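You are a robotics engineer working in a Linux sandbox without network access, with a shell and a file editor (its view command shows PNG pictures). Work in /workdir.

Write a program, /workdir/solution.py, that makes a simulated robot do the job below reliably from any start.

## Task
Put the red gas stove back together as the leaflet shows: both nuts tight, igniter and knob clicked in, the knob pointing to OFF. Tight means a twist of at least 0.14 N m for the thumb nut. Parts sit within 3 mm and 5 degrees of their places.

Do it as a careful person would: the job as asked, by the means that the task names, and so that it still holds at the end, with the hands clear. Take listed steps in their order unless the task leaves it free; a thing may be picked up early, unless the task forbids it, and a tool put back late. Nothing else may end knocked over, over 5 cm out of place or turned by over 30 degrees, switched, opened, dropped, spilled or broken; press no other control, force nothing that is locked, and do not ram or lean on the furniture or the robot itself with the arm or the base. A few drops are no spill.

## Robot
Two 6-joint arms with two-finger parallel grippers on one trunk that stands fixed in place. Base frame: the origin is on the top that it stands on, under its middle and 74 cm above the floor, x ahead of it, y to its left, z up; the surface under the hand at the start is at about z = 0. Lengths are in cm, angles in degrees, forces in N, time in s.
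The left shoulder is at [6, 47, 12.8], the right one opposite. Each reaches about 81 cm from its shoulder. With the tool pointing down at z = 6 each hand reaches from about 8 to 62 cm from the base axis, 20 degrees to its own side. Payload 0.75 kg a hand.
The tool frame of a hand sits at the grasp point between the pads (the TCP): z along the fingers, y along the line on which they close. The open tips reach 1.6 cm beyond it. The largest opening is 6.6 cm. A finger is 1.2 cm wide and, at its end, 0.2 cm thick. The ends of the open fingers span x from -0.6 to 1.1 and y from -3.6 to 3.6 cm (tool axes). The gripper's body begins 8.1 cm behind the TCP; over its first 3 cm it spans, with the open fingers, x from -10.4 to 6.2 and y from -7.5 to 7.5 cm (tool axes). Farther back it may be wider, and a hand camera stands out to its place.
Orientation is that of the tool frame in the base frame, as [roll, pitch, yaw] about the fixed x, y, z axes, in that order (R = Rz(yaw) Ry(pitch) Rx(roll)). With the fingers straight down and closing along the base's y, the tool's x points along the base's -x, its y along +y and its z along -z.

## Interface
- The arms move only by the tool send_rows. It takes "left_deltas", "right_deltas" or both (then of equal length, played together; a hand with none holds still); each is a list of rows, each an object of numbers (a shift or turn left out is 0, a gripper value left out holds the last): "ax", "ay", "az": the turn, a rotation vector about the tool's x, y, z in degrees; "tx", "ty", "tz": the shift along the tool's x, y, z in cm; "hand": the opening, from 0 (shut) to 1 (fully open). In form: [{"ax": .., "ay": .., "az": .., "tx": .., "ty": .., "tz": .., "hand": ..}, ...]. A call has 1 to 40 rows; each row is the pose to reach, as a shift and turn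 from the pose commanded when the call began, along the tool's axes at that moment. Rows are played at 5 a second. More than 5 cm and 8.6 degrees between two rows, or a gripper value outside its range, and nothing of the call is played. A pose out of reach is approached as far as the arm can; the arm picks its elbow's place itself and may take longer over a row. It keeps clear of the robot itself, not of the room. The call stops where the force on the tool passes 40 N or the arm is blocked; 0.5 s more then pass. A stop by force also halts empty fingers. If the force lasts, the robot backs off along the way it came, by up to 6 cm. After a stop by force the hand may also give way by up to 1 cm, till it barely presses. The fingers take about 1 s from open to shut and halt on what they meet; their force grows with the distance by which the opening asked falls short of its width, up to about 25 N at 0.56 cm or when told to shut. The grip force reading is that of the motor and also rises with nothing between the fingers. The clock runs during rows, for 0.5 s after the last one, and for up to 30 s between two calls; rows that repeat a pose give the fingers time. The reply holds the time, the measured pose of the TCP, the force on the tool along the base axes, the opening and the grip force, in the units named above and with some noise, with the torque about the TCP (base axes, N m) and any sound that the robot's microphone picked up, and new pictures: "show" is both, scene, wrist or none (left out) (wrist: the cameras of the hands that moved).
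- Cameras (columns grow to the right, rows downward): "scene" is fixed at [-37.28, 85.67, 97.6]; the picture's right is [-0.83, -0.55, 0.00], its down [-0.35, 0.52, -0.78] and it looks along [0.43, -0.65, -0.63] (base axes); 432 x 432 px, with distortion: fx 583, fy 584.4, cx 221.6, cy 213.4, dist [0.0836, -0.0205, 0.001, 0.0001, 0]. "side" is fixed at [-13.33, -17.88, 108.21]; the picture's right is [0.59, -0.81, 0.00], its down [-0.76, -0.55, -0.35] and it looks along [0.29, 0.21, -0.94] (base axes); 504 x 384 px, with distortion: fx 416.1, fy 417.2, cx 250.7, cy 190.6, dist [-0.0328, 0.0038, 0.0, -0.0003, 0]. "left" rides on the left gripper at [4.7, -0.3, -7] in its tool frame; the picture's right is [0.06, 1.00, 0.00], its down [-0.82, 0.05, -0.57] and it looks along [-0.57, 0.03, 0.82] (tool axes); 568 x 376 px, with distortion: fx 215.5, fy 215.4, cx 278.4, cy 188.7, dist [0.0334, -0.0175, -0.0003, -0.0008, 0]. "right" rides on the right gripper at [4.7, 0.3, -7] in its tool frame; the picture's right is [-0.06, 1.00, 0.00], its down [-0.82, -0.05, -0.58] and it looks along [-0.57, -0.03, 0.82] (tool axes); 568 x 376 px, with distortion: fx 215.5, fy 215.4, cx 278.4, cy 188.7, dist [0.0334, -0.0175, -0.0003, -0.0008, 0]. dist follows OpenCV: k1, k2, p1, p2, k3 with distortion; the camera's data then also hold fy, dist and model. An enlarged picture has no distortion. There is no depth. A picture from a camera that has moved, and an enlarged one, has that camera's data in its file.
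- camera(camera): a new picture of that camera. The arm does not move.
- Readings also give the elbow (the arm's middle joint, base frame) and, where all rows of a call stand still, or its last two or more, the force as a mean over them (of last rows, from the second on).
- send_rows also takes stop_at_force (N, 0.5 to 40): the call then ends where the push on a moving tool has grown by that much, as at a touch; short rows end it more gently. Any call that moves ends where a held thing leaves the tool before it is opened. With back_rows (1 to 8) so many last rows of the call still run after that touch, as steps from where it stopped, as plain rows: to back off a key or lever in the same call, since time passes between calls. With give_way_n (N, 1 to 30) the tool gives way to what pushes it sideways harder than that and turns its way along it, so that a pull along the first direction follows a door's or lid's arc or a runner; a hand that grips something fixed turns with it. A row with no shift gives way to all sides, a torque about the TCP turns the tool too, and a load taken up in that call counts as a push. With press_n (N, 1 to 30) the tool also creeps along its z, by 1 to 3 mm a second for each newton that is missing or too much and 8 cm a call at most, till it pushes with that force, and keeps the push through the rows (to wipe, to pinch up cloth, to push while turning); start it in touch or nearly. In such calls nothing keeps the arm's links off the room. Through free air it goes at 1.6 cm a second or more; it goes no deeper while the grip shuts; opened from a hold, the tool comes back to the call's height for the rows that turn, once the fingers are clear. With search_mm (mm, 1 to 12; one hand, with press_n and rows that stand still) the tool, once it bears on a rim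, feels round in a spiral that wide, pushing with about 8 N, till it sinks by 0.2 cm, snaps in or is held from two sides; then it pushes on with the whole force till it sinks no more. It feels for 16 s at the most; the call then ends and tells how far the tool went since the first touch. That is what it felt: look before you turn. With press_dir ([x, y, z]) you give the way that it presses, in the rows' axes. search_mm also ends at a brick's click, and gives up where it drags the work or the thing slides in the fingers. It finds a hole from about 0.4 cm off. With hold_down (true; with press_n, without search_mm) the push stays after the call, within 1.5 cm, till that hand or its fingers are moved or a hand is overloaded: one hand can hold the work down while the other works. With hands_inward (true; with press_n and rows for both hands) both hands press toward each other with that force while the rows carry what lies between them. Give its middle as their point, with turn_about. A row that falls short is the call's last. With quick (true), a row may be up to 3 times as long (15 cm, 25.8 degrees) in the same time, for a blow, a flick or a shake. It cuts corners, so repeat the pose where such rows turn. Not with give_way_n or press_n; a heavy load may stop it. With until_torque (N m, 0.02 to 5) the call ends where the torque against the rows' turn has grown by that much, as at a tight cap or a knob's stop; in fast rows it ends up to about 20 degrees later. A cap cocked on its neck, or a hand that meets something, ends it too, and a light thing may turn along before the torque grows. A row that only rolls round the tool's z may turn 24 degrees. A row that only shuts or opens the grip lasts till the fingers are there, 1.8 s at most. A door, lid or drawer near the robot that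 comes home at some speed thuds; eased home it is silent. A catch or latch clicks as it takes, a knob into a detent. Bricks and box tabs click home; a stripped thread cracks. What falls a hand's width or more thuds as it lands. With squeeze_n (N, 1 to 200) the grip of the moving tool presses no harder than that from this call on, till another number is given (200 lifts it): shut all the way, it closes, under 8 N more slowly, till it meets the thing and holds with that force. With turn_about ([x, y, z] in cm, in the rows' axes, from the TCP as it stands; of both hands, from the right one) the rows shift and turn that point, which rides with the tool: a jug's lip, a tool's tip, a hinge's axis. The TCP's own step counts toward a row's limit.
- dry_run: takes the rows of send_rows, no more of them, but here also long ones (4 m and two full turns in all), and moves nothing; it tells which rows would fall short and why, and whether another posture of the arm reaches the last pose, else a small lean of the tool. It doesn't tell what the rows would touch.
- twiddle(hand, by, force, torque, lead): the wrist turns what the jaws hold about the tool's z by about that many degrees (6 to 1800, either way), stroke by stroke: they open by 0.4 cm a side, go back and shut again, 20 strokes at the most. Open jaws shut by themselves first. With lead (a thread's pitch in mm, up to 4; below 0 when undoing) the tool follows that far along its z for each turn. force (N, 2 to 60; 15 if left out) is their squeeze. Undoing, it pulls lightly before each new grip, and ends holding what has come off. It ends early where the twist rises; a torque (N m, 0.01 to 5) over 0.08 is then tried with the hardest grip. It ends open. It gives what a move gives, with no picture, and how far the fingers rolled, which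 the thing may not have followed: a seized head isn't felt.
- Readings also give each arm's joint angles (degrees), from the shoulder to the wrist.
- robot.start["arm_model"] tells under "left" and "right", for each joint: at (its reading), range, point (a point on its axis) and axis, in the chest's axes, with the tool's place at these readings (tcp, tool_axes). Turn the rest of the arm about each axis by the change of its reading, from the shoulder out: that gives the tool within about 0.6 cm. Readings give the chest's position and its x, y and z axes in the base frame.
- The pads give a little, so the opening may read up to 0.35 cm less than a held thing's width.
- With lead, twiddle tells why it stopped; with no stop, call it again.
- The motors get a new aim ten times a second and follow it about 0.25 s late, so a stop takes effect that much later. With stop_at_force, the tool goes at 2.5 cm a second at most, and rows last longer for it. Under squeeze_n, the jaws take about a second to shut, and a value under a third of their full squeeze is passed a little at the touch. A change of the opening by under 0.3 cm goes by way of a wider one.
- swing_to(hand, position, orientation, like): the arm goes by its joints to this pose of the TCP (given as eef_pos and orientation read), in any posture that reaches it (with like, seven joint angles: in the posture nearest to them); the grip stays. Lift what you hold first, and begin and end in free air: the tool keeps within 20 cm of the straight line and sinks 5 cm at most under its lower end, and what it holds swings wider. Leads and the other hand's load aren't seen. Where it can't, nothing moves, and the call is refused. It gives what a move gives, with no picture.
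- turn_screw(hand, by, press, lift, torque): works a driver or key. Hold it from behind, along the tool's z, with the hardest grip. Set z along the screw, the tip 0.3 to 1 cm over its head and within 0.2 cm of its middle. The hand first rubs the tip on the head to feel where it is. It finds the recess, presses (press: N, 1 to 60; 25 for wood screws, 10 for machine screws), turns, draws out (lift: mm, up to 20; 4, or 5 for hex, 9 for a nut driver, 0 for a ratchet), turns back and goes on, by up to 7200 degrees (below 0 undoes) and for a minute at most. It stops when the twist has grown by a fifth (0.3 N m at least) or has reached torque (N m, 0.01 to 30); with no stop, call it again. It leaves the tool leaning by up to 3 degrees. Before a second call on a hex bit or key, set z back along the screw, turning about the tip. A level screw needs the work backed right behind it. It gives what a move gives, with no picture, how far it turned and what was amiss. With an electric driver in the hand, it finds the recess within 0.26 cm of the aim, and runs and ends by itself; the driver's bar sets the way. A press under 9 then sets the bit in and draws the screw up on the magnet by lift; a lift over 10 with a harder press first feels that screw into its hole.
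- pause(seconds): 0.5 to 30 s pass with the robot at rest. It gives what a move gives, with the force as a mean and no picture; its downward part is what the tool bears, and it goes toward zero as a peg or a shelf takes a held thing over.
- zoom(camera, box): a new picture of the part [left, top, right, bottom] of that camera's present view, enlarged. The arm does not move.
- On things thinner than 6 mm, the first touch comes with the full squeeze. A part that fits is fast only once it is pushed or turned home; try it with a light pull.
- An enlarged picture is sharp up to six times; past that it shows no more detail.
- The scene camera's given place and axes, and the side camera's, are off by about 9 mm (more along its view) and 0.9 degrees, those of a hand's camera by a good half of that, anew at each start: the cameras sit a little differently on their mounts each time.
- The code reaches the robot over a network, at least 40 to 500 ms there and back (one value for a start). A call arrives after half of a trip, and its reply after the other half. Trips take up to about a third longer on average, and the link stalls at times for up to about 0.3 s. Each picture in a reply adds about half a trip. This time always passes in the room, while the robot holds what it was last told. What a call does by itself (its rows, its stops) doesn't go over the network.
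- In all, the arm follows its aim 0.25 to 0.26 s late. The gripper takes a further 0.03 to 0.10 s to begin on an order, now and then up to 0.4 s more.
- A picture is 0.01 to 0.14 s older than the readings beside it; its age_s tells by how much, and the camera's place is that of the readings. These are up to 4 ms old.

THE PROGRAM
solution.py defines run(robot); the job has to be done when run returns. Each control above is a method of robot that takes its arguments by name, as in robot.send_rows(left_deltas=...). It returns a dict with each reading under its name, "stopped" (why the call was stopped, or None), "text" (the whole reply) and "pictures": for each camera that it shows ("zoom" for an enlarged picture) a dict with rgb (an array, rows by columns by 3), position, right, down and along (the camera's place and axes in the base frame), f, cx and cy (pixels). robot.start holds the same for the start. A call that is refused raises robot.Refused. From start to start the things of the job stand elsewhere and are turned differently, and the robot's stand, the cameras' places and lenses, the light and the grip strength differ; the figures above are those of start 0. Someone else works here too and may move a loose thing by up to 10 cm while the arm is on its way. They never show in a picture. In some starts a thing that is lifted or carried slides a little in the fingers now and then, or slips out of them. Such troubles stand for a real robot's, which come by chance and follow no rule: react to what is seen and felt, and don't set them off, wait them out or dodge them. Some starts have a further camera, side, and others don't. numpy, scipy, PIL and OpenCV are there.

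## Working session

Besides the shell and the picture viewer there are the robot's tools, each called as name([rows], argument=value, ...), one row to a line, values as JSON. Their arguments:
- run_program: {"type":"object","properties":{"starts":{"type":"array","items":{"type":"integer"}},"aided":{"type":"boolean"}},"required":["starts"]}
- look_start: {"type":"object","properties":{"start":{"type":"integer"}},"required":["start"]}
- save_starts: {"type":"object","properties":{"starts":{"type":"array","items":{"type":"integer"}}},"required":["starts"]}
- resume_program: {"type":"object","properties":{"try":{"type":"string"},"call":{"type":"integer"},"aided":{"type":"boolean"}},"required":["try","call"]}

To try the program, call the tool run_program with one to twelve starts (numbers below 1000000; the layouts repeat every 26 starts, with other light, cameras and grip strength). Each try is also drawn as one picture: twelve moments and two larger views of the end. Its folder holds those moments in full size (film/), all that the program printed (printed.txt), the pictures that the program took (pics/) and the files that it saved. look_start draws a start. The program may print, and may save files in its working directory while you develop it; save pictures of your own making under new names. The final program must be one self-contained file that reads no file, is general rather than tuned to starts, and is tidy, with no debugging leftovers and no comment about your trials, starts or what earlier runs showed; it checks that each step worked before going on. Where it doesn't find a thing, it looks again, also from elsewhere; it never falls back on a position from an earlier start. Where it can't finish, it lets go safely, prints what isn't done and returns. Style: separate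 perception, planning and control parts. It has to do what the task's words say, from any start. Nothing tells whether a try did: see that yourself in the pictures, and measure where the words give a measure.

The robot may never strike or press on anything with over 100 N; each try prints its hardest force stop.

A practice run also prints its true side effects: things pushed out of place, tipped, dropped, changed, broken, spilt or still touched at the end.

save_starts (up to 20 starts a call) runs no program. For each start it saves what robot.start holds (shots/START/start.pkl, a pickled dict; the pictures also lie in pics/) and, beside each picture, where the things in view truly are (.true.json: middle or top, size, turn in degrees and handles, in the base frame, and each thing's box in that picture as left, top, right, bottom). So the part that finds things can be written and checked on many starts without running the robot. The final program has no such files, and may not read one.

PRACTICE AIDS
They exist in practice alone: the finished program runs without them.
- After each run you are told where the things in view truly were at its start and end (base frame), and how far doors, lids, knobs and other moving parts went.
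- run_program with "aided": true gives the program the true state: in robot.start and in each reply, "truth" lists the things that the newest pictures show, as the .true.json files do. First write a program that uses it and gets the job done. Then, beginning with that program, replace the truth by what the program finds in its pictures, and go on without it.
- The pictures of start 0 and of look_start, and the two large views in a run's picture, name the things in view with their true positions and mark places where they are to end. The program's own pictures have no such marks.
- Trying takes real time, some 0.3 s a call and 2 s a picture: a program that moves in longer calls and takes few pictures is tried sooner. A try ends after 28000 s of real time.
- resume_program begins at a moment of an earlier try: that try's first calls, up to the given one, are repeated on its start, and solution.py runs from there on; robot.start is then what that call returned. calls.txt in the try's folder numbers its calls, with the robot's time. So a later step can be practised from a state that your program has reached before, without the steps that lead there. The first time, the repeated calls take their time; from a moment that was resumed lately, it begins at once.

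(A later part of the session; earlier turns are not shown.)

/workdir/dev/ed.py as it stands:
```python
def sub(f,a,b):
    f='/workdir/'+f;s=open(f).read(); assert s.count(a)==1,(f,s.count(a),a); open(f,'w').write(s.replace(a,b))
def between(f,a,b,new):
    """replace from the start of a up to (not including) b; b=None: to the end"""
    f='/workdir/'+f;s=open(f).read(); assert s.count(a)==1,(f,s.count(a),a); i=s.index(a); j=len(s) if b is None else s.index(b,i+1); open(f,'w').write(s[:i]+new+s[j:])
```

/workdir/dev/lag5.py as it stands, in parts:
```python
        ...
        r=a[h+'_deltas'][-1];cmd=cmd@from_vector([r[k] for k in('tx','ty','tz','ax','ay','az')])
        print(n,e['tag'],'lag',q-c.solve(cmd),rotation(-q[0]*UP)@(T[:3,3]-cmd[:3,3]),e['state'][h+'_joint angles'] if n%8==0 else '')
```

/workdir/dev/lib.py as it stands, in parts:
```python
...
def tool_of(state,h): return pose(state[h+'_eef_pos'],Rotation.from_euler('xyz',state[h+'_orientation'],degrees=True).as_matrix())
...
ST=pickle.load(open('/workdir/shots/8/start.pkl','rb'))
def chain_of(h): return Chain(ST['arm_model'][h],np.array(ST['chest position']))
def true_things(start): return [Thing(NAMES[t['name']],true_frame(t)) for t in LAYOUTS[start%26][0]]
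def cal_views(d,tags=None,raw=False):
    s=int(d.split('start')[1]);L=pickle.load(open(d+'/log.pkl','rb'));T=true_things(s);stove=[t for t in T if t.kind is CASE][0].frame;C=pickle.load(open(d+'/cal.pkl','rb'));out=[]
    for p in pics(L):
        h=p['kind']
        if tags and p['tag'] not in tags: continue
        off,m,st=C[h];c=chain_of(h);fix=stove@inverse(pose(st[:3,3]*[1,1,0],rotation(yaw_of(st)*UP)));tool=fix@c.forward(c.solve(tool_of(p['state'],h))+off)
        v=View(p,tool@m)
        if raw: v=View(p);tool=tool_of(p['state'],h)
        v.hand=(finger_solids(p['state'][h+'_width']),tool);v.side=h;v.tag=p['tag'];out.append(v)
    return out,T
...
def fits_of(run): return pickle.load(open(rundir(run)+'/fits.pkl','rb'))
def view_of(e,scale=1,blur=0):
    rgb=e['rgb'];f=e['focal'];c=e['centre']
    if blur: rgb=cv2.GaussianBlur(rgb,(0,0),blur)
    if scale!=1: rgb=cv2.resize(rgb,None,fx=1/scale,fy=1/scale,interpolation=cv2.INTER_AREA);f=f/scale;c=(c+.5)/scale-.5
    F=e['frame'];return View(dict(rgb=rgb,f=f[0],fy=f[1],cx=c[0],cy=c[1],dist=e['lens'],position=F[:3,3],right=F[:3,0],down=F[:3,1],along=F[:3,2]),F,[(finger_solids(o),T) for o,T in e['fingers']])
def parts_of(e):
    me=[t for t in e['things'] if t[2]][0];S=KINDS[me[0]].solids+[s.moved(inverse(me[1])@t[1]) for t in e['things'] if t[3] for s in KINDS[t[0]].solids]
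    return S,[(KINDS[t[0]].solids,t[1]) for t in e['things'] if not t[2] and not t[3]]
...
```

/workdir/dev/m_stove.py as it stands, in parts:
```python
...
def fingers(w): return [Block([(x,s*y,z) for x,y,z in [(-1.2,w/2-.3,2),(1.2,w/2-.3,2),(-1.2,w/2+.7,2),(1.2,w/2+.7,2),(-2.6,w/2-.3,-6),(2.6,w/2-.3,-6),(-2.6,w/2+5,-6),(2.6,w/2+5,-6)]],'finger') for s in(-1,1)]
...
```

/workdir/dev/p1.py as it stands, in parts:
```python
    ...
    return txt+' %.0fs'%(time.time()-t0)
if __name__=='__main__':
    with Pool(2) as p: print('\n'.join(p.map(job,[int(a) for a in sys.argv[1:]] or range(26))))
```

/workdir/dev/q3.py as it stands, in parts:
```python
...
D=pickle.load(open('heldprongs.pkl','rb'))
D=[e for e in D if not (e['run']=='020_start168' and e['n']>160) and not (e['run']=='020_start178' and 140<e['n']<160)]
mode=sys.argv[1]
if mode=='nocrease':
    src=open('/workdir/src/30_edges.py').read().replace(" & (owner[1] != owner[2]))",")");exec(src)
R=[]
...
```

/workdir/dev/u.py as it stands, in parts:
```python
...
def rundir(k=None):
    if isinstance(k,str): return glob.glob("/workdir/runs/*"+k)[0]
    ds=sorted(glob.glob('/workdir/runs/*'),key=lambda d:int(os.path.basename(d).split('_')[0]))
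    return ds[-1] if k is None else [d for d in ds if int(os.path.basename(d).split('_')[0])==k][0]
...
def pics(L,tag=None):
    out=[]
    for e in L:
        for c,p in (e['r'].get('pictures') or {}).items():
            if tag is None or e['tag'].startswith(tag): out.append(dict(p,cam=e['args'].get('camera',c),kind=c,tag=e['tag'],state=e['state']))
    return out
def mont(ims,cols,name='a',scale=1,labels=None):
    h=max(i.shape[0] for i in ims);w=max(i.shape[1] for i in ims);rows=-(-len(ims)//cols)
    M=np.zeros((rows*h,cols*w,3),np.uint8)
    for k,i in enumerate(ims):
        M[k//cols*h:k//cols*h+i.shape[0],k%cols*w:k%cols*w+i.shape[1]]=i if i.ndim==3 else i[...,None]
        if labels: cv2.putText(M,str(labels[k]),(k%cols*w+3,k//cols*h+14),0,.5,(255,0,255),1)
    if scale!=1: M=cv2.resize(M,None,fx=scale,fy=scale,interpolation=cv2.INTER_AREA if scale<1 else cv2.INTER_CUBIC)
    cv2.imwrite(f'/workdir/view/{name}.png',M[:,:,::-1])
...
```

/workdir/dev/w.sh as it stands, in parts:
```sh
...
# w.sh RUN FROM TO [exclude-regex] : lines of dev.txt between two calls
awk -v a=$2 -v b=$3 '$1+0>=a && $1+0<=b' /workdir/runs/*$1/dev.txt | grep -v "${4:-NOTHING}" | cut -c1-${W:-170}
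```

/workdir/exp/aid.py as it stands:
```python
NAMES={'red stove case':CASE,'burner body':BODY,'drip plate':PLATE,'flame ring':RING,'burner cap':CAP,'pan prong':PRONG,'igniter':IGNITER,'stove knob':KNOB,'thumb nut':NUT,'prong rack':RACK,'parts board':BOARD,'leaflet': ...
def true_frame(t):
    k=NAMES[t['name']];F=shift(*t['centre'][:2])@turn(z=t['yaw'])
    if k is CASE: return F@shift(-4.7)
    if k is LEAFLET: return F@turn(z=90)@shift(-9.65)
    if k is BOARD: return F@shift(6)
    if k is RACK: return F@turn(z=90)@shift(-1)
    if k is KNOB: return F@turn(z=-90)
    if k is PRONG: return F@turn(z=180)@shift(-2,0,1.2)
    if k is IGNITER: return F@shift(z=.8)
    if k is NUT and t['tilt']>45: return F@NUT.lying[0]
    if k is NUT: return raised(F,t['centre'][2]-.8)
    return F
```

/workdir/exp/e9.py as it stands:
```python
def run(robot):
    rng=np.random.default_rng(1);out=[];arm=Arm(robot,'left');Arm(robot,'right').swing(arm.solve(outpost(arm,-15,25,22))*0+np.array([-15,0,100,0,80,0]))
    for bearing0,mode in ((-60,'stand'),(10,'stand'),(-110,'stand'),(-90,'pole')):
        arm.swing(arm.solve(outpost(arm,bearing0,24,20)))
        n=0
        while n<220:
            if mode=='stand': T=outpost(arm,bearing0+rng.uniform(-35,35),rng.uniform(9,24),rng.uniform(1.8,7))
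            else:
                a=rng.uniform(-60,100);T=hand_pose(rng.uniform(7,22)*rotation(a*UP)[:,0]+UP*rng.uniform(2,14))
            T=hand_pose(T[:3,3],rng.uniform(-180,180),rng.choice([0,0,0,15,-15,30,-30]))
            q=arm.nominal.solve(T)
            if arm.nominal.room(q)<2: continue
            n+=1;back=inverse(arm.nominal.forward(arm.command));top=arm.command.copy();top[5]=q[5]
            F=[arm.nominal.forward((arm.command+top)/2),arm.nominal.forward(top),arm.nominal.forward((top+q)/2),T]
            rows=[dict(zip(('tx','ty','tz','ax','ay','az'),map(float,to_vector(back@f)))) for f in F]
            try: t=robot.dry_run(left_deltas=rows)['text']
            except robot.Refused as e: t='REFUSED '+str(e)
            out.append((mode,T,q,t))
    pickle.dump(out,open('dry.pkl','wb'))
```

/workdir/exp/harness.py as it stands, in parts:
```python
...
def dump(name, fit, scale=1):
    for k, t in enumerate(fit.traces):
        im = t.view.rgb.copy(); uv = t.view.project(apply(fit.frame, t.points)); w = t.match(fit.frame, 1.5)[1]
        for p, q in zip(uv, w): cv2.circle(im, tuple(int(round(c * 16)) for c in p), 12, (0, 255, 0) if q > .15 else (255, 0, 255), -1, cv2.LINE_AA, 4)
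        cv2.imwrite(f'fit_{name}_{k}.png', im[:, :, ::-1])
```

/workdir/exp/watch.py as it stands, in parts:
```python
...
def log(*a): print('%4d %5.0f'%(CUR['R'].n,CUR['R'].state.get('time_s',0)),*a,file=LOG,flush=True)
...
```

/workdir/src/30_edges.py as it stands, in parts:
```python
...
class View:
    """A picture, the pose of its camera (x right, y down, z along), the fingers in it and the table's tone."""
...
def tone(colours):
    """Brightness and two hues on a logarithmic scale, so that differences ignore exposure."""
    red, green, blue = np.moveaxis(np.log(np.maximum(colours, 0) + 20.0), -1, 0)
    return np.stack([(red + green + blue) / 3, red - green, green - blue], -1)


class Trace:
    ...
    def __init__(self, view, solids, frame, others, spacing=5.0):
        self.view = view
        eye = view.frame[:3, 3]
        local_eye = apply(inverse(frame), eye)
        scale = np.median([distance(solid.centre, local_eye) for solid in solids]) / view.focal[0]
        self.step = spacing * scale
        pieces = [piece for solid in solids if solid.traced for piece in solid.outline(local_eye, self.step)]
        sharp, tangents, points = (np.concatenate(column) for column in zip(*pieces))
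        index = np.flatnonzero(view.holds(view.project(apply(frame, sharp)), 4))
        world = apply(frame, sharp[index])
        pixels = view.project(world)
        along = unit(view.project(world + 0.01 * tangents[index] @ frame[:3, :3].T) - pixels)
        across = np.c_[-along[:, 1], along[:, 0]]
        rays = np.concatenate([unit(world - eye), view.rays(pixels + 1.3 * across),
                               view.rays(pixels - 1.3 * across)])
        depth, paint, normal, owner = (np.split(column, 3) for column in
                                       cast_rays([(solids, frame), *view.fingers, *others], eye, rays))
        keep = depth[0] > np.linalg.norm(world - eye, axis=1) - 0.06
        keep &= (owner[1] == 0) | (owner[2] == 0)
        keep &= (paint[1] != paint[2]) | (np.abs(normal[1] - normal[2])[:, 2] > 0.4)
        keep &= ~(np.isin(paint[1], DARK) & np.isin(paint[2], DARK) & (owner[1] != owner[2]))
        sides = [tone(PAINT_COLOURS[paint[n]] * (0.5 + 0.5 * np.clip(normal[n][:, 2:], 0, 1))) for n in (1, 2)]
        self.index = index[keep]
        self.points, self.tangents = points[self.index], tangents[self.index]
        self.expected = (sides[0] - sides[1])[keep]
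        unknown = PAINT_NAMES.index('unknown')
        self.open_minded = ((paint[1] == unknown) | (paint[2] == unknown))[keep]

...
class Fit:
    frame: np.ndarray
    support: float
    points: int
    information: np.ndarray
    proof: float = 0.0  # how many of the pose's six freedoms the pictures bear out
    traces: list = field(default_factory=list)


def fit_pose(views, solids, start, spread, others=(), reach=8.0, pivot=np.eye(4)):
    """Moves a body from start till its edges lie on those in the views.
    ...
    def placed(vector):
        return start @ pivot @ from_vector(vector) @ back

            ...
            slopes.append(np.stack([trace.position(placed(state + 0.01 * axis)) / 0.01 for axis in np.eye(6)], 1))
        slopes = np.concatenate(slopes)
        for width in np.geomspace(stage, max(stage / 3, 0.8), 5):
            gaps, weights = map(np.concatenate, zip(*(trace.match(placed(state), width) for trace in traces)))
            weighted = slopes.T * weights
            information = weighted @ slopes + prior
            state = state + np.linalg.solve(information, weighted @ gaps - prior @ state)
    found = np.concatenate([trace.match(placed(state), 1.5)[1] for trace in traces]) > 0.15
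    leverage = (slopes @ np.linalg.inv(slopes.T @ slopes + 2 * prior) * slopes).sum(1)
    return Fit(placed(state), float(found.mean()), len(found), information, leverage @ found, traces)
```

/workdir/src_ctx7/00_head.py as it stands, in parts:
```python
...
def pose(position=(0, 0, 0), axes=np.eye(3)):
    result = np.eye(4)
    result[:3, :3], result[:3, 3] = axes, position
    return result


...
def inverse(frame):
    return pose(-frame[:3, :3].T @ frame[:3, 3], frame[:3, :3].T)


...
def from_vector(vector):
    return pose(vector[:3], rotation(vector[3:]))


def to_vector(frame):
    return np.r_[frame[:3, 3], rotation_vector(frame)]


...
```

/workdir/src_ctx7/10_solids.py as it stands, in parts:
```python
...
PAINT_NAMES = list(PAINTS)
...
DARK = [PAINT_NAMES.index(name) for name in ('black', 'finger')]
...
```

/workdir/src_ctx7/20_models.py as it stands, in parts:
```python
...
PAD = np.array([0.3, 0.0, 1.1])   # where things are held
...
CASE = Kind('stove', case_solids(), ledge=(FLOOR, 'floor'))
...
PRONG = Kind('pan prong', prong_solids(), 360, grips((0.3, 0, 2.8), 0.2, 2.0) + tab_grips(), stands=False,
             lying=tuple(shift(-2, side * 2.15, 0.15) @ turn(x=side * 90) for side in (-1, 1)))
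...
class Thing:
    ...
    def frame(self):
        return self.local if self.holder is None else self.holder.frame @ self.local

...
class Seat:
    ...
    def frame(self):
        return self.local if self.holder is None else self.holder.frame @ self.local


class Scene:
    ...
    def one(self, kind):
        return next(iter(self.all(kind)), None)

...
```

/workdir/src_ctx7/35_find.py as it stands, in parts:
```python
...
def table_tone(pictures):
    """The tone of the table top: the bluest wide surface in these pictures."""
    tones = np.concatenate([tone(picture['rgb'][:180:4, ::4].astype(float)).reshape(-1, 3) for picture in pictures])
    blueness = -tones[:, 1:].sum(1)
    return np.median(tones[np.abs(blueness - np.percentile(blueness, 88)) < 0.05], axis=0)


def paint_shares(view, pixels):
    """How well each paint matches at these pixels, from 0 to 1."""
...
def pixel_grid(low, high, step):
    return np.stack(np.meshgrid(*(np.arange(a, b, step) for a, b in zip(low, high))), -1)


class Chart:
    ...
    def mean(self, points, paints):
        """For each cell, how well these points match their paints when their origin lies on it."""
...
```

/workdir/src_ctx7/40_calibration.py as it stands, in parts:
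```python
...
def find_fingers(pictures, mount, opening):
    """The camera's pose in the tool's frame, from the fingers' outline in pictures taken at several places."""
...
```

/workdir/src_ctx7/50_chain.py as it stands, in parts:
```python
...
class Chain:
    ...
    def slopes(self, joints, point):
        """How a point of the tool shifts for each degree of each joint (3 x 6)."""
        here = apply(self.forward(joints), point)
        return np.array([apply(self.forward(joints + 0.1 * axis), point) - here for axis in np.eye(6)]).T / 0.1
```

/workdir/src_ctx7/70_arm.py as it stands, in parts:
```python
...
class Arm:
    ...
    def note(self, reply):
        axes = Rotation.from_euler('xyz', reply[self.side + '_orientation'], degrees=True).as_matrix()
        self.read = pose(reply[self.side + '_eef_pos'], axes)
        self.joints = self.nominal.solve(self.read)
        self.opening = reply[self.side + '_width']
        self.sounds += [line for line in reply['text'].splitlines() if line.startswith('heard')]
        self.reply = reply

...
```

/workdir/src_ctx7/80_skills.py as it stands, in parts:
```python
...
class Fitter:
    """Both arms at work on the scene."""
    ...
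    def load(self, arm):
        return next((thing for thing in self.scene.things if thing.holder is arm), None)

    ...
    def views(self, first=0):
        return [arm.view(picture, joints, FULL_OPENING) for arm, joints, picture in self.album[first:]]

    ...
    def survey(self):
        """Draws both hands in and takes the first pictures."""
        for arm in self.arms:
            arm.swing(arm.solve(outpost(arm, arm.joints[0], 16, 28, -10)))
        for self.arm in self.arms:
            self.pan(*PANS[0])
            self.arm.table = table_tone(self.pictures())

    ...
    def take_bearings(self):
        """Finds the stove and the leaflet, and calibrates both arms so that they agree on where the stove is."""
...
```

```bash
cd /workdir/dev; cat > q4.py <<'EOF'
from lib import *
import collections
mode=sys.argv[1]
if mode=='nocrease':
    src=open('/workdir/src/30_edges.py').read().replace(" & (owner[1] != owner[2]))",")");exec(src)
R=collections.defaultdict(list)
for d in sorted(glob.glob('/workdir/runs/0[12][570]*/fits.pkl')):
    F=pickle.load(open(d,'rb'))
    for e in F:
        if e['name'] in ('knob','knob_held','cap','cap_held','prong','rack') or e['name']=='stove' and e['n']%12==0:
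            if e['support']<.3: continue
            v=view_of(e);S,O=parts_of(e)
            f=fit_pose([v],S,e['fit']@from_vector([.05,-.05,0,0,0,1]),(.3,.3,.1,1,1,3),O,8)
            R[e['name']].append([f.support,f.points,f.proof,*to_vector(inverse(e['fit'])@f.frame)])
for k,r in R.items():
    r=np.array(r);print(mode,k,len(r),'support',np.percentile(r[:,0],[0,10,50]).round(2),'pts',np.percentile(r[:,1],[0,50]),'proof',np.percentile(r[:,2],[0,50]).round(1),'move',np.percentile(np.abs(r[:,3:]),90,axis=0).round(2))
EOF
(OMP_NUM_THREADS=1 python3 q4.py base > /tmp/a & OMP_NUM_THREADS=1 python3 q4.py nocrease > /tmp/b; wait); sort -k2,2 -s /tmp/a /tmp/b
```

```text
base cap 25 support [0.53 0.61 0.95] pts [ 64. 205.] proof [2.4 3.7] move [0.02 0.01 0.04 0.19 0.76 1.  ]
nocrease cap 25 support [0.44 0.59 0.98] pts [ 64. 169.] proof [2.2 3.7] move [0.04 0.01 0.05 0.58 1.1  1.  ]
base cap_held 12 support [0.78 0.78 0.86] pts [139.  194.5] proof [3.2 4.2] move [0.   0.   0.   0.08 0.06 1.01]
nocrease cap_held 12 support [0.7  0.77 0.85] pts [139. 158.] proof [3.2 4.1] move [0.02 0.01 0.03 0.47 1.08 1.  ]
base knob 12 support [0.62 0.64 0.73] pts [ 98.  149.5] proof [3.5 4.2] move [0.01 0.01 0.06 0.29 0.32 0.26]
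nocrease knob 12 support [0.74 0.77 0.89] pts [61.  77.5] proof [3.5 4.6] move [0.02 0.01 0.04 0.31 0.52 0.42]
base knob_held 6 support [0.5  0.52 0.58] pts [173.  184.5] proof [2.9 3.4] move [0.02 0.02 0.02 0.43 0.2  0.33]
nocrease knob_held 6 support [0.72 0.74 0.83] pts [86.  94.5] proof [3.6 3.9] move [0.05 0.02 0.04 0.37 0.59 0.31]
base prong 119 support [0.22 0.52 0.79] pts [ 49. 140.] proof [0.9 3.1] move [0.14 0.17 0.04 2.38 0.48 0.25]
nocrease prong 119 support [0.22 0.59 0.81] pts [ 39. 130.] proof [1.  3.4] move [0.2  0.17 0.04 2.37 0.49 0.23]
base rack 20 support [0.55 0.57 0.7 ] pts [232. 378.] proof [3.8 4.3] move [0.01 0.01 0.01 0.1  0.18 0.03]
nocrease rack 20 support [0.58 0.59 0.73] pts [209.  367.5] proof [4.1 4.6] move [0.01 0.01 0.01 0.1  0.17 0.03]
base stove 78 support [0.31 0.6  0.71] pts [156. 463.] proof [1.7 4.2] move [0.01 0.01 0.01 0.1  0.1  0.04]
nocrease stove 78 support [0.31 0.62 0.71] pts [153. 463.] proof [1.7 4.2] move [0.01 0.01 0.01 0.1  0.09 0.04]
```

```bash
cd /workdir/dev; cat > q5.py <<'EOF'
from lib import *
mode=sys.argv[1]
if mode=='nocrease':
    src=open('/workdir/src/30_edges.py').read().replace(" & (owner[1] != owner[2]))",")");exec(src)
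for d in ['020_start167','020_start168','020_start178','020_start181','017_start150']:
    L=load(d)
    for h in ('left','right'):
        P=[p for p in pics(L[:21]) if p['kind']==h and 'rgb' in p]
        m=inverse(tool_of(P[0]['state'],h))@View(P[0]).frame
        M,f=find_fingers(P,m,6.6);print(d,h,mode,len(P),'%.2f'%f.support,f.points,to_vector(inverse(m)@M).round(2),np.sqrt(np.diag(np.linalg.inv(f.information))).round(2))
EOF
(OMP_NUM_THREADS=1 python3 q5.py base > /tmp/a & OMP_NUM_THREADS=1 python3 q5.py nocrease > /tmp/b; wait); sort -k1,2 -s /tmp/a /tmp/b
```

```text
017_start150 left base 8 0.82 110 [ 0.03  0.17 -0.37  0.02  0.57 -0.63] [0.02 0.02 0.06 0.35 0.24 0.23]
017_start150 left nocrease 8 0.82 110 [ 0.03  0.17 -0.37  0.02  0.57 -0.63] [0.02 0.02 0.06 0.35 0.24 0.23]
017_start150 right base 8 1.00 114 [-0.64  0.56  0.   -0.26 -0.29  0.71] [0.01 0.01 0.02 0.26 0.19 0.15]
017_start150 right nocrease 8 1.00 114 [-0.64  0.56  0.   -0.26 -0.29  0.71] [0.01 0.01 0.02 0.26 0.19 0.15]
020_start167 left base 8 1.00 110 [-0.2   0.04 -0.2   0.04 -0.01 -0.31] [0.01 0.01 0.02 0.27 0.2  0.18]
020_start167 left nocrease 8 1.00 110 [-0.2   0.04 -0.2   0.04 -0.01 -0.31] [0.01 0.01 0.02 0.27 0.2  0.18]
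020_start167 right base 8 0.99 113 [ 0.42 -0.32  0.35  0.06  0.06  0.13] [0.01 0.01 0.02 0.26 0.19 0.18]
020_start167 right nocrease 8 0.99 113 [ 0.42 -0.32  0.35  0.06  0.06  0.13] [0.01 0.01 0.02 0.26 0.19 0.18]
020_start168 left base 8 1.00 114 [ 0.12  0.48  0.32  0.13 -0.04  0.11] [0.01 0.01 0.02 0.26 0.18 0.14]
020_start168 left nocrease 8 1.00 114 [ 0.12  0.48  0.32  0.13 -0.04  0.11] [0.01 0.01 0.02 0.26 0.18 0.14]
020_start168 right base 8 1.00 112 [ 0.4   0.98 -0.28  0.63 -0.04  0.66] [0.01 0.01 0.02 0.26 0.2  0.15]
020_start168 right nocrease 8 1.00 112 [ 0.4   0.98 -0.28  0.63 -0.04  0.66] [0.01 0.01 0.02 0.26 0.2  0.15]
020_start178 left base 8 1.00 105 [-0.46 -0.36 -0.57  0.    0.05 -0.22] [0.01 0.01 0.03 0.28 0.22 0.22]
020_start178 left nocrease 8 1.00 105 [-0.46 -0.36 -0.57  0.    0.05 -0.22] [0.01 0.01 0.03 0.28 0.22 0.22]
020_start178 right base 8 1.00 113 [0.34 0.16 0.13 0.51 0.13 0.1 ] [0.01 0.01 0.02 0.26 0.19 0.17]
020_start178 right nocrease 8 1.00 113 [0.34 0.16 0.13 0.51 0.13 0.1 ] [0.01 0.01 0.02 0.26 0.19 0.17]
020_start181 left base 8 1.00 110 [ 0.28  0.14 -0.28  0.19  0.34  0.62] [0.01 0.01 0.02 0.27 0.21 0.18]
020_start181 left nocrease 8 1.00 110 [ 0.28  0.14 -0.28  0.19  0.34  0.62] [0.01 0.01 0.02 0.27 0.21 0.18]
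020_start181 right base 8 1.00 109 [-0.13 -0.12 -0.16  0.7  -0.43 -0.11] [0.01 0.01 0.02 0.27 0.21 0.2 ]
020_start181 right nocrease 8 1.00 109 [-0.13 -0.12 -0.16  0.7  -0.43 -0.11] [0.01 0.01 0.02 0.27 0.21 0.2 ]
```

```bash
cd /workdir/dev; python3 - <<'EOF'
from ed import *
sub('src/30_edges.py',"np.isin(paint[2], DARK) & (owner[1] != owner[2]))","np.isin(paint[2], DARK))")
sub('src/30_edges.py',"""    leverage = (slopes @ np.linalg.inv(slopes.T @ slopes + 2 * prior) * slopes).sum(1)
    return Fit(placed(state), float(found.mean()), len(found), information, leverage @ found, traces)
""","""    leverage = (slopes @ np.linalg.inv(slopes.T @ slopes + np.diag(np.repeat([10, 0.04], 3))) * slopes).sum(1)
    return Fit(placed(state), float(found.mean()), len(found), information, leverage @ found, leverage @ ~found, traces)
""")
sub('src/30_edges.py',"""    proof: float = 0.0  # how many of the pose's six freedoms the pictures bear out
""","""    proof: float = 0.0  # how many of the pose's six freedoms the pictures bear out
    doubt: float = 0.0  # and how many they should, but do not
""")
EOF
cat > q6.py <<'EOF'
from lib import *
D=pickle.load(open('heldprongs.pkl','rb'))
D=[e for e in D if not (e['run']=='020_start168' and e['n']>160) and not (e['run']=='020_start178' and 140<e['n']<160)][int(sys.argv[1])::2]
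out=[]
for e in D:
    v=view_of(e);S,O=parts_of(e);P=e['tool']@pose(PAD);T=e['true']
    T=fit_pose([v],PRONG.solids,T,(0.1,.06,.1,1,2,2),O,10,inverse(T)@P).frame
    for k,d in enumerate([(0,0,0),(0,-.4,0),(.3,0,0),(-.3,0,0),(0,0,8),(0,0,-8)]):
        B=P@from_vector([d[0],0,d[1],0,d[2],0])@inverse(P)@T;piv=inverse(B)@P;fits=[]
        def add(start,spread,reach):
            f=fit_pose([v],PRONG.solids,start,spread,O,reach,piv)
            fits.append([f.support,f.points,f.proof,f.doubt,*to_vector(inverse(P)@f.frame@inverse(B)@P),*to_vector(inverse(T)@f.frame)])
        add(B,(0.1,.06,.1,1,2,2),10)
        for x,z,p in [(0,0,0),(-.3,0,0),(.3,0,0),(0,.4,0),(0,0,7),(0,0,-7)]: add(P@from_vector([x,0,z,0,p,0])@inverse(P)@B,(.2,.06,.25,1,5,2),12)
        out.append((e['run'],e['n'],k,to_vector(inverse(T)@B),np.array(fits)))
pickle.dump(out,open(f'/tmp/q6_{sys.argv[1]}.pkl','wb'))
EOF
time (OMP_NUM_THREADS=1 python3 q6.py 0 & OMP_NUM_THREADS=1 python3 q6.py 1; wait)
cat > q7.py <<'EOF'
import pickle,numpy as np
np.set_printoptions(precision=2,suppress=True,linewidth=200)
O=pickle.load(open('/tmp/q6_0.pkl','rb'))+pickle.load(open('/tmp/q6_1.pkl','rb'))
def pen(F): return ((F[:,4:10]/[.3,.1,.4,2,7,3])**2).sum(1)
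rules={'none':None,'narrow':lambda F:0}
for lam in (.1,.2,.4):
  for m in (.2,.5):
    rules[f'proof l{lam} m{m}']=lambda F,lam=lam,m=m:np.argmax(F[:,2]-lam*pen(F)+m*(np.arange(len(F))==0))
    rules[f'p-d   l{lam} m{m}']=lambda F,lam=lam,m=m:np.argmax((F[:,2]-F[:,3])/2-lam*pen(F)+m*(np.arange(len(F))==0))
for n,r in rules.items():
    t=''
    for k in range(6):
        E=np.abs([o[3] if r is None else o[4][r(o[4]),10:] for o in O if o[2]==k]);t+=' | %.2f %.2f %.2f %4.1f'%(np.median(E[:,0]),np.percentile(E[:,0],95),np.percentile(E[:,2],95),np.percentile(E[:,4],95))
    print('%-16s'%n,t)
EOF
python3 q7.py
```

```text
none              | 0.00 0.00 0.00  0.0 | 0.01 0.21 0.40  0.0 | 0.30 0.30 0.15  0.0 | 0.30 0.30 0.15  0.0 | 0.40 0.44 0.13  8.0 | 0.41 0.45 0.07  8.0
narrow            | 0.01 0.10 0.06  1.4 | 0.07 0.20 0.40  2.6 | 0.27 0.41 0.12  2.5 | 0.20 0.31 0.17  2.1 | 0.43 0.53 0.12  8.9 | 0.39 0.51 0.12  8.5
proof l0.1 m0.2   | 0.03 0.50 0.35  8.1 | 0.11 0.40 0.40  8.4 | 0.10 0.49 0.27  7.3 | 0.10 0.44 0.46  6.8 | 0.35 0.76 0.34 10.8 | 0.22 0.68 0.35  9.0
p-d   l0.1 m0.2   | 0.03 0.36 0.35  6.1 | 0.09 0.40 0.40  4.8 | 0.10 0.47 0.27  6.8 | 0.09 0.47 0.46  4.7 | 0.35 0.62 0.34 10.5 | 0.22 0.59 0.40  8.9
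proof l0.1 m0.5   | 0.02 0.43 0.22  6.9 | 0.10 0.33 0.40  3.9 | 0.10 0.45 0.24  7.0 | 0.10 0.43 0.40  6.8 | 0.39 0.56 0.29  9.3 | 0.31 0.53 0.33  8.4
p-d   l0.1 m0.5   | 0.02 0.36 0.22  3.0 | 0.09 0.30 0.40  3.4 | 0.10 0.47 0.24  6.8 | 0.10 0.47 0.40  4.7 | 0.39 0.56 0.29  9.1 | 0.30 0.53 0.35  8.2
proof l0.2 m0.2   | 0.03 0.43 0.24  6.9 | 0.11 0.33 0.40  4.7 | 0.10 0.45 0.24  7.0 | 0.08 0.47 0.46  6.8 | 0.36 0.62 0.29 10.8 | 0.26 0.53 0.35  8.6
p-d   l0.2 m0.2   | 0.03 0.36 0.24  3.9 | 0.09 0.30 0.40  3.5 | 0.10 0.45 0.24  6.7 | 0.08 0.47 0.46  4.7 | 0.39 0.62 0.29 10.8 | 0.27 0.59 0.35  8.9
proof l0.2 m0.5   | 0.01 0.36 0.19  3.0 | 0.10 0.30 0.40  3.4 | 0.10 0.45 0.24  7.0 | 0.08 0.47 0.40  6.3 | 0.39 0.56 0.29  9.3 | 0.33 0.53 0.35  8.9
p-d   l0.2 m0.5   | 0.01 0.36 0.19  2.5 | 0.09 0.21 0.40  3.2 | 0.10 0.45 0.24  6.7 | 0.08 0.47 0.40  2.9 | 0.40 0.56 0.29  9.3 | 0.34 0.55 0.35  8.9
proof l0.4 m0.2   | 0.02 0.36 0.21  3.1 | 0.10 0.30 0.40  3.5 | 0.10 0.41 0.24  6.0 | 0.08 0.47 0.33  5.9 | 0.40 0.67 0.29 11.6 | 0.35 0.55 0.35  8.9
p-d   l0.4 m0.2   | 0.02 0.25 0.21  2.8 | 0.09 0.30 0.40  3.3 | 0.10 0.41 0.24  6.0 | 0.08 0.47 0.33  2.7 | 0.40 0.62 0.27 10.8 | 0.35 0.59 0.35  9.3
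proof l0.4 m0.5   | 0.01 0.18 0.19  2.5 | 0.09 0.30 0.40  3.2 | 0.10 0.41 0.24  6.0 | 0.12 0.44 0.29  5.9 | 0.40 0.56 0.23  9.3 | 0.36 0.54 0.29  8.9
p-d   l0.4 m0.5   | 0.01 0.18 0.19  1.9 | 0.08 0.21 0.40  2.8 | 0.10 0.41 0.24  6.0 | 0.11 0.47 0.29  2.7 | 0.40 0.56 0.23  9.3 | 0.36 0.55 0.29  8.9
real	3m48.828s
user	7m11.912s
sys	0m0.781s
```

```bash
cd /workdir/dev; python3 - <<'EOF'
from ed import *
sub('src/30_edges.py',"""    leverage = (slopes @ np.linalg.inv(slopes.T @ slopes + np.diag(np.repeat([10, 0.04], 3))) * slopes).sum(1)
    return Fit(placed(state), float(found.mean()), len(found), information, leverage @ found, leverage @ ~found, traces)
""","""    return Fit(placed(state), float(found.mean()), len(found), information, traces)
""")
sub('src/30_edges.py',"""    proof: float = 0.0  # how many of the pose's six freedoms the pictures bear out
    doubt: float = 0.0  # and how many they should, but do not
""","")
EOF
python3 - <<'EOF'
from lib import *
L=load('020_start181');P=[p for p in pics(L[256:262]) if p['kind']=='right' and 'rgb' in p]
L=load('020_start167');P+=[p for p in pics(L[66:70]) if p['kind']=='right' and 'rgb' in p][:2]
mont([p['rgb'] for p in P],3)
EOF
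```

```text
(no output)
```

View /workdir/view/a.png

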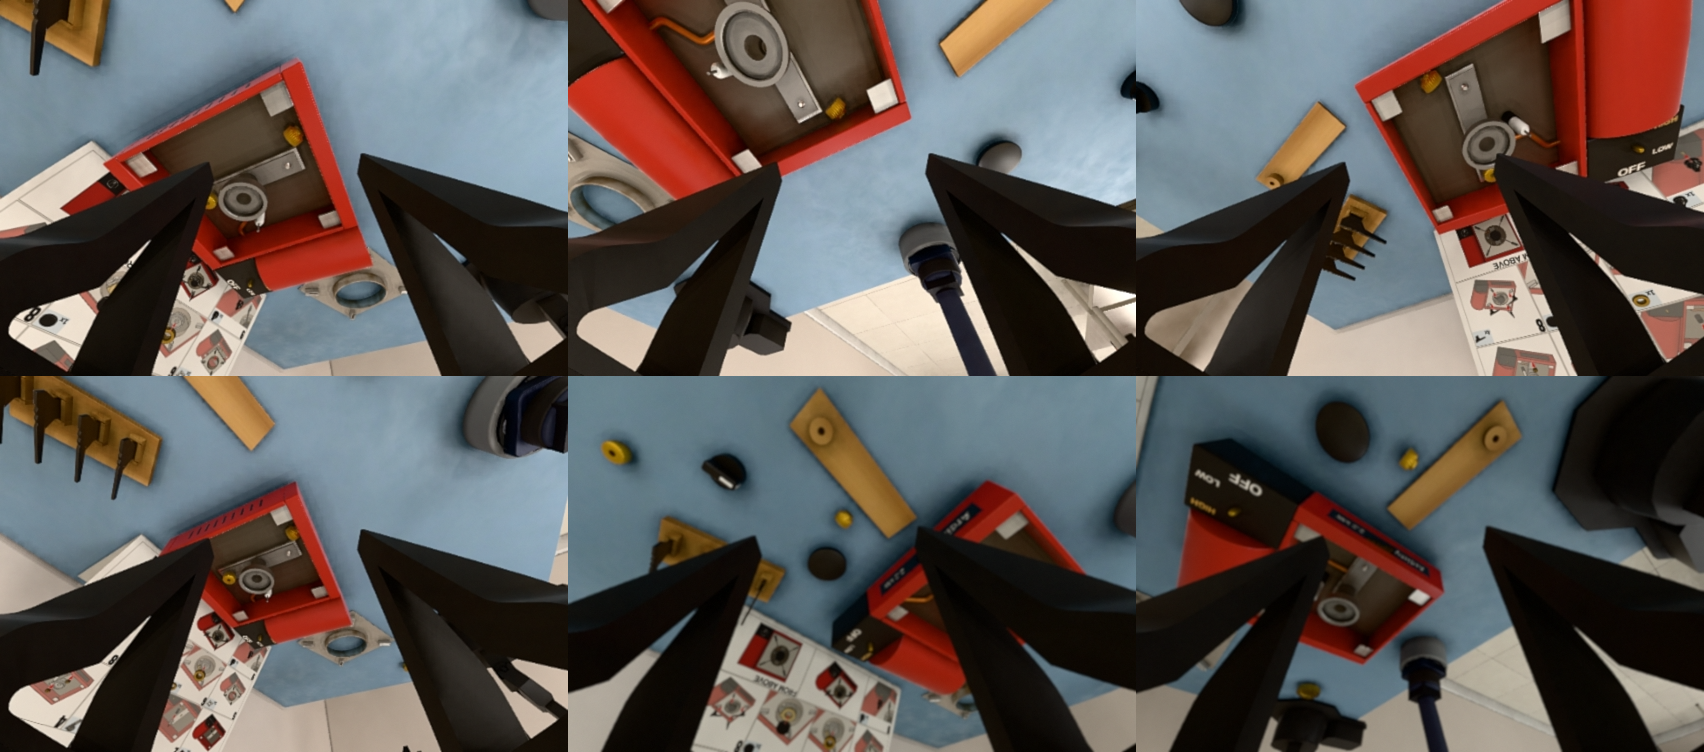

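```bash
cd /workdir/dev; cat > n10.py <<'EOF'
from lib import *
def album(run,a,b,side=None):
    """views of calls a..b with the calibration recovered from fits.pkl"""
    L=load(run);F=fits_of(run);out=[]
    import re
    txt=open(rundir(run)+'/dev.txt').read()
    cal={}
    for h in ('left','right'):
        P=[p for p in pics(L[:12]) if p['kind']==h and 'rgb' in p];cal[h]=table_tone(P)
    return L,F,cal
L,F,cal=album('020_start181',0,0)
e=[e for e in F if e['call']>=255 and e['call']<=262];print([(x['n'],x['name'],x['call']) for x in e])
P=[p for p in pics(L[256:262]) if p['kind']=='right' and 'rgb' in p]
for p,(u,v) in zip(P,[(293,134),(268,106),(296,81),(286,141)]):
    V=View(p,table=cal['right']);px=pixel_grid((u-6,v-6),(u+7,v+7),2).reshape(-1,2)
    t=tone(V.smooth[px[:,1],px[:,0]])-V.table;print(t.mean(0),t.std(0),paint_shares(V,px)[:,PAINT_NAMES.index('brass')].mean())
p=P[1];V=View(p,table=cal['right'])
for nm,(u,v) in dict(copper=(118,36),wood=(420,35),floor=(230,20)).items(): print(nm,tone(V.smooth[v,u])-V.table)
L,F,cal=album('020_start167',0,0);P=[p for p in pics(L[66:70]) if p['kind']=='right' and 'rgb' in p]
for p,(u,v) in ((P[0],(275,142)),(P[0],(47,76)),(P[1],(272,83)),(P[0],(290,90))):
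    V=View(p,table=cal['right']);px=pixel_grid((u-6,v-6),(u+7,v+7),2).reshape(-1,2)
    t=tone(V.smooth[px[:,1],px[:,0]])-V.table;print(t.mean(0),t.std(0),paint_shares(V,px)[:,PAINT_NAMES.index('brass')].mean())
EOF
python3 n10.py; grep -h "rivals nut" ../runs/0{15,17,20}*/dev.txt | awk '$1<30' | sed 's/.*nut [0-9]* //' | cut -c1-75 | head -60
```

```text
[(76, 'stove', 258), (77, 'nut', 258), (78, 'nut', 258), (79, 'stove', 259), (80, 'nut', 259), (81, 'nut', 259), (82, 'stove', 260), (83, 'nut', 260), (84, 'nut', 260), (85, 'stove', 261), (86, 'nut', 261), (87, 'nut', 261)]
[-0.85   0.553  1.421] [0.171 0.075 0.216] 0.24615896
[-0.794  0.48   1.344] [0.192 0.063 0.33 ] 0.468603
[-0.879  0.563  1.378] [0.124 0.108 0.229] 0.25603735
[-0.241  0.342  0.213] [0.472 0.258 0.102] 0.0038806978
copper [-0.928  0.73   0.899]
wood [-0.064  0.433  0.552]
floor [-0.581  0.286  0.279]
[-0.388  0.389  1.182] [0.139 0.066 0.379] 0.7984888
[-0.462  0.442  1.504] [0.23  0.043 0.191] 0.65251505
[-0.433  0.391  1.248] [0.188 0.082 0.385] 0.816294
[-0.136  0.47   0.717] [0.047 0.012 0.022] 0.29762733
0.58(24,-38,0) 0.30(23,-37,-72) 0.28(24,-37,-122) 0.25(23,-39,65)
0.24(7,-19,-0) 0.20(6,-20,53) 0.20(7,-19,-178) 0.19(7,-20,116)
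0.55(52,-36,0) 0.51(50,-21,0) 0.26(49,-20,-53) 0.23(49,-21,-0)
0.51(50,-21,0) 0.28(50,-21,123) 0.28(49,-21,60) 0.26(49,-20,-53)
0.42(11,-22,0) 0.25(12,-22,140) 0.25(17,-17,-0) 0.23(10,-21,-24)
0.25(17,-17,-0) 0.24(17,-18,150) 0.23(17,-17,-155) 0.23(16,-17,-28)
0.67(27,-21,0) 0.59(36,-20,0) 0.35(27,-21,-152) 0.34(27,-21,155)
0.59(36,-20,0) 0.28(37,-20,-125) 0.25(36,-21,63) 0.23(35,-20,-8)
0.57(31,-30,0) 0.50(21,0,0) 0.29(30,-31,74) 0.27(30,-29,-58)
0.50(21,0,0) 0.27(20,0,-4) 0.24(21,-1,116) 0.24(22,0,-179)
0.54(20,-18,-0) 0.46(14,-20,0) 0.29(19,-17,-53) 0.27(21,-18,-180)
0.46(14,-20,0) 0.28(14,-20,-27) 0.23(15,-21,145) 0.20(15,-19,-94)
0.64(19,-37,0) 0.34(20,-38,118) 0.30(20,-37,-170) 0.30(19,-37,-9)
0.22(11,-14,-0) 0.21(10,-14,-27) 0.18(11,-15,154) 0.15(11,-14,-98)
0.43(21,-43,0) 0.22(20,-44,50) 0.22(21,-44,149) 0.21(21,-43,-89)
0.34(49,-6,-147) 0.27(48,-5,-89) 0.16(49,-7,-0) 0.16(48,-5,0)
0.57(17,-14,0) 0.29(17,-15,150) 0.28(16,-15,32) 0.25(17,-14,-150)
0.13(40,-34,-0) 0.11(41,-34,-89) 0.10(41,-36,90) 0.09(45,-19,-0)
0.24(39,-35,-0) 0.17(38,-35,-1) 0.16(39,-35,59) 0.14(40,-34,-151)
0.65(22,-38,0) 0.57(17,-8,0) 0.39(21,-37,-30) 0.35(23,-38,179)
0.57(17,-8,0) 0.29(18,-9,144) 0.26(17,-7,-30) 0.24(17,-9,41)
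0.54(16,-22,0) 0.42(20,-14,0) 0.39(17,-23,149) 0.35(15,-23,64)
0.42(20,-14,0) 0.26(20,-15,30) 0.23(21,-14,151) 0.20(19,-13,-40)
0.63(30,-22,0) 0.55(40,-20,0) 0.24(29,-23,54) 0.22(30,-21,-53)
0.55(40,-20,0) 0.29(41,-21,120) 0.23(40,-21,57) 0.21(40,-19,-55)
0.53(19,-6,0) 0.41(7,-29,0) 0.22(6,-29,-23) 0.21(7,-30,119)
0.41(7,-29,0) 0.22(6,-29,-23) 0.21(7,-30,119) 0.19(8,-29,-176)
0.58(48,-8,0) 0.44(59,-17,0) 0.27(48,-7,-84) 0.25(47,-8,30)
0.44(59,-17,0) 0.24(59,-16,-63) 0.20(59,-16,-131) 0.19(58,-17,-4)
0.50(19,6,0) 0.33(11,-19,0) 0.26(20,5,145) 0.15(12,-18,-122)
0.33(11,-19,0) 0.18(11,-19,52) 0.15(12,-18,-122) 0.14(12,-19,178)
0.60(29,-46,0) 0.54(52,-29,0) 0.37(29,-46,123) 0.32(29,-45,-121)
0.54(52,-29,0) 0.28(52,-28,-116) 0.25(52,-30,67) 0.24(51,-28,-49)
0.64(32,-21,0) 0.55(22,-9,0) 0.26(31,-21,1) 0.23(31,-20,-61)
0.55(22,-9,0) 0.27(23,-9,171) 0.20(23,-10,127) 0.16(21,-9,-2)
0.61(16,-36,0) 0.42(17,-37,158) 0.34(16,-36,-93) 0.34(58,-41,0)
0.34(58,-41,0) 0.22(58,-41,0) 0.14(58,-42,120) 0.13(58,-42,61)
0.55(48,-20,0) 0.39(48,-39,0) 0.24(47,-19,-33) 0.24(47,-39,32)
0.39(48,-39,0) 0.24(47,-39,32) 0.22(48,-38,-91) 0.22(47,-38,-35)
0.45(25,-29,0) 0.37(26,-30,152) 0.33(24,-30,63) 0.31(24,-29,-4)
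0.25(48,-32,-0) 0.23(48,-33,29) 0.17(48,-33,85) 0.16(48,-32,-24)
0.55(9,-24,0) 0.54(21,1,0) 0.41(10,-24,-174) 0.40(8,-23,-30)
0.54(21,1,0) 0.27(22,0,113) 0.23(21,2,-63) 0.19(22,1,175)
0.60(24,-38,0) 0.50(6,-19,0) 0.33(23,-38,10) 0.28(23,-38,-31)
0.50(6,-19,0) 0.35(6,-19,-63) 0.28(7,-20,119) 0.26(7,-19,-180)
0.49(35,-52,0.0,y0,t0) 0.33(36,-52,1.1,y142,t90) 0.33(26,-29,0.0,y-0,t0)
0.40(25,-29,1.1,y-10,t90) 0.33(26,-29,0.0,y-0,t0) 0.28(27,-28,1.1,y-157,t90
0.44(12,-23,0.0,y0,t0) 0.22(11,-23,1.1,y26,t90) 0.21(12,-22,1.1,y-37,t90)
0.17(29,-32,0.6,y-0,t0) 0.16(29,-31,1.6,y-92,t90) 0.11(28,-32,1.6,y-24,t90)
0.56(24,-41,0.0,y0,t0) 0.47(21,-31,0.0,y0,t0) 0.36(23,-42,1.1,y57,t90)
0.47(21,-31,0.0,y0,t0) 0.29(20,-31,1.1,y1,t90) 0.29(21,-31,1.1,y-120,t90)
0.48(21,-26,0.0,y0,t0) 0.37(25,-19,0.0,y0,t0) 0.28(20,-26,1.1,y23,t90)
0.37(25,-19,0.0,y0,t0) 0.31(25,-19,1.1,y-162,t90) 0.25(25,-20,1.1,y153,t90)
```

```bash
cd /workdir/dev; cat > rp.py <<'EOF'
"""replays the survey of old runs; caches album + calibration in /workdir/dev/sv/RUN.pkl"""
from lib import *
import copy
class Fake:
    Refused=KeyError
    def __init__(s,L):
        s.L=L;s.i=0;s.start=copy.deepcopy(ST);s.last=None
        for h in ('left','right'):
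            p=[p for p in pics(L) if p['kind']==h][0]
            s.start['pictures'][h]=p;s.start.update({k:v for k,v in p['state'].items() if k.startswith(h)})
        s.start['chest position']=L[0]['r']['chest position']
    def reply(s): return dict({**s.start,**s.L[max(s.i-1,0)]['state']},text='',stopped=None,pictures={})
    def swing_to(s,**k): return s.reply()
    def send_rows(s,**k):
        if not k.get('show'): return s.reply()
        h='left' if 'left_deltas' in k else 'right'
        while h not in (s.L[s.i]['r'].get('pictures') or {}): s.i+=1
        s.i+=1;return dict(s.reply(),pictures=s.L[s.i-1]['r']['pictures'])
def prepare(d):
    L=pickle.load(open(d+'/log.pkl','rb'));R=Fake(L)
    m=[e['r'] for e in L if e['r'].get('arm_model')]
    s=int(d.split('start')[1]);sh=np.array(L[0]['r']['left_elbow'])
    F=Fitter(R)
    for arm in F.arms:   # shoulder from the elbow reading
        r=[e['r'] for e in L if arm.side+'_elbow' in e['r']][0];q=r[arm.side+'_joint angles']
    Fitter.go=lambda s,arm,goal,**o: arm.note(R.send_rows(**{arm.side+'_deltas':1},**o))
    F.survey();F.take_bearings();return F
def truth_of(L):
    T={}
    for e in L[:24]:
        for t in e['r'].get('truth') or (): T[(t['name'],round(t['centre'][0]),round(t['centre'][1]))]=t
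    return [(NAMES[t['name']].name,true_frame(t),t['centre']) for t in T.values()]
if __name__=='__main__':
    os.makedirs('sv',exist_ok=True)
    for d in sorted(glob.glob('/workdir/runs/0[12][570]*'))[int(sys.argv[1])::2]:
        try: F=prepare(d)
        except Exception as e: print(d,'fail',repr(e));continue
        V=[dict(rgb=v.rgb,focal=v.focal,centre=v.centre,lens=v.lens,frame=v.frame,fingers=[(6.6,v.fingers[0][1])],table=v.table) for v in F.views()]
        T=truth_of(pickle.load(open(d+'/log.pkl','rb')));st=[f for n,f,c in T if n=='stove'][0]
        pickle.dump(dict(views=V,things=[(t.kind.name,t.frame) for t in F.scene.things],truth=T,shoulders=[a.chain.shoulder for a in F.arms]),open('sv/'+os.path.basename(d)+'.pkl','wb'))
        print(d,len(V),to_vector(inverse(st)@F.scene.one(CASE).frame).round(1),flush=True)
EOF
python3 - <<'EOF'
from lib import *
L=load('017_start150');print(L[0]['r'].keys());print(ST['arm_model']['left']['point'][1], ST['chest position'],L[0]['r']['chest position'])
import glob
for f in sorted(glob.glob('/workdir/shots/*/start.pkl'))[:5]:
    s=pickle.load(open(f,'rb'));print(f,s['arm_model']['left']['point'][1],s['chest position'])
EOF
```

```text
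dict_keys(['stopped', 'text', 'time_s', 'left_eef_pos', 'left_orientation', 'left_ft_force', 'left_wrist_torque', 'left_width', 'left_grasp_force', 'left_joint angles', 'left_elbow', 'right_eef_pos', 'right_orientation', 'right_ft_force', 'right_wrist_torque', 'right_width', 'right_grasp_force', 'right_joint angles', 'right_elbow', 'chest position', 'chest axes', 'truth', 'pictures'])
[6.0, 47.0, 0.0] [-0.01, -0.0, 12.78] [-0.0, 0.0, 12.81]
/workdir/shots/0/start.pkl [6.0, 47.0, 0.0] [-0.01, 0.0, 12.81]
/workdir/shots/1/start.pkl [6.0, 47.0, 0.0] [0.01, -0.0, 12.79]
/workdir/shots/10/start.pkl [6.0, 47.0, 0.0] [-0.01, 0.02, 12.81]
/workdir/shots/1008/start.pkl [6.0, 47.0, 0.0] [0.01, -0.0, 12.79]
/workdir/shots/11/start.pkl [6.0, 47.0, 0.0] [-0.02, 0.0, 12.81]
```

```bash
cd /workdir/dev; time (OMP_NUM_THREADS=1 python3 rp.py 0 > /tmp/a 2>&1 & OMP_NUM_THREADS=1 python3 rp.py 1 > /tmp/b 2>&1; wait); cat /tmp/a /tmp/b | cut -c15-
```

```text
010_start8 fail IndexError('list index out of range')
015_start131 16 [ 0.4 -0.3  0.  -0.   0.   0.9]
015_start133 16 [-0.1 -1.3 -0.  -0.  -0.  -0.6]
015_start135 16 [-0.  -0.2 -0.  -0.  -0.   0. ]
015_start137 16 [ 0.1 -0.   0.  -0.   0.  -0.1]
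015_start139 16 [ 1.1  0.2 -0.   0.   0.   0.4]
015_start143 16 [-0.4  0.8 -0.  -0.  -0.  -0. ]
017_start144 16 [-0.7 -0.1  0.  -0.   0.  -0.5]
017_start146 16 [-0.  -1.  -0.   0.  -0.  -0.1]
017_start148 16 [-0.5  0.8  0.   0.   0.  -0. ]
017_start150 16 [ 0.3 -0.3  0.  -0.  -0.  -0.5]
017_start153 16 [-0.9 -0.2  0.  -0.  -0.   0.8]
017_start156 16 [-1.  -0.1  0.  -0.   0.   0.7]
020_start168 16 [ 0.3 -0.7  0.   0.  -0.  -0.2]
020_start181 16 [ 0.1 -0.5  0.  -0.   0.   0.3]
015_start130 16 [-1.  -0.1 -0.  -0.   0.   0.8]
015_start132 16 [ 0.1 -0.3 -0.   0.  -0.  -0.4]
015_start134 16 [-0.   0.1  0.   0.   0.   0.4]
015_start136 16 [ 0.4 -0.4 -0.  -0.   0.   0.3]
015_start138 16 [-0.   0.1  0.   0.   0.  -0.6]
015_start140 16 [-0.5 -0.3 -0.  -0.   0.   0.5]
017_start135 16 [-0.  -0.2 -0.  -0.  -0.   0.1]
017_start145 16 [ 0.6 -1.1 -0.   0.   0.   0.8]
017_start147 16 [-0.7 -0.1  0.  -0.  -0.   0.7]
017_start149 16 [ 0.8  0.2  0.   0.  -0.   0.2]
017_start151 16 [ 0.1  0.7 -0.  -0.   0.  -0.1]
017_start154 16 [ 0.1  0.4  0.  -0.   0.   0.1]
020_start167 16 [-0.3 -0.5 -0.   0.   0.  -1.3]
020_start178 16 [ 0.4  0.4  0.   0.  -0.  -0.7]
real	5m47.135s
user	10m48.068s
sys	0m10.849s
```

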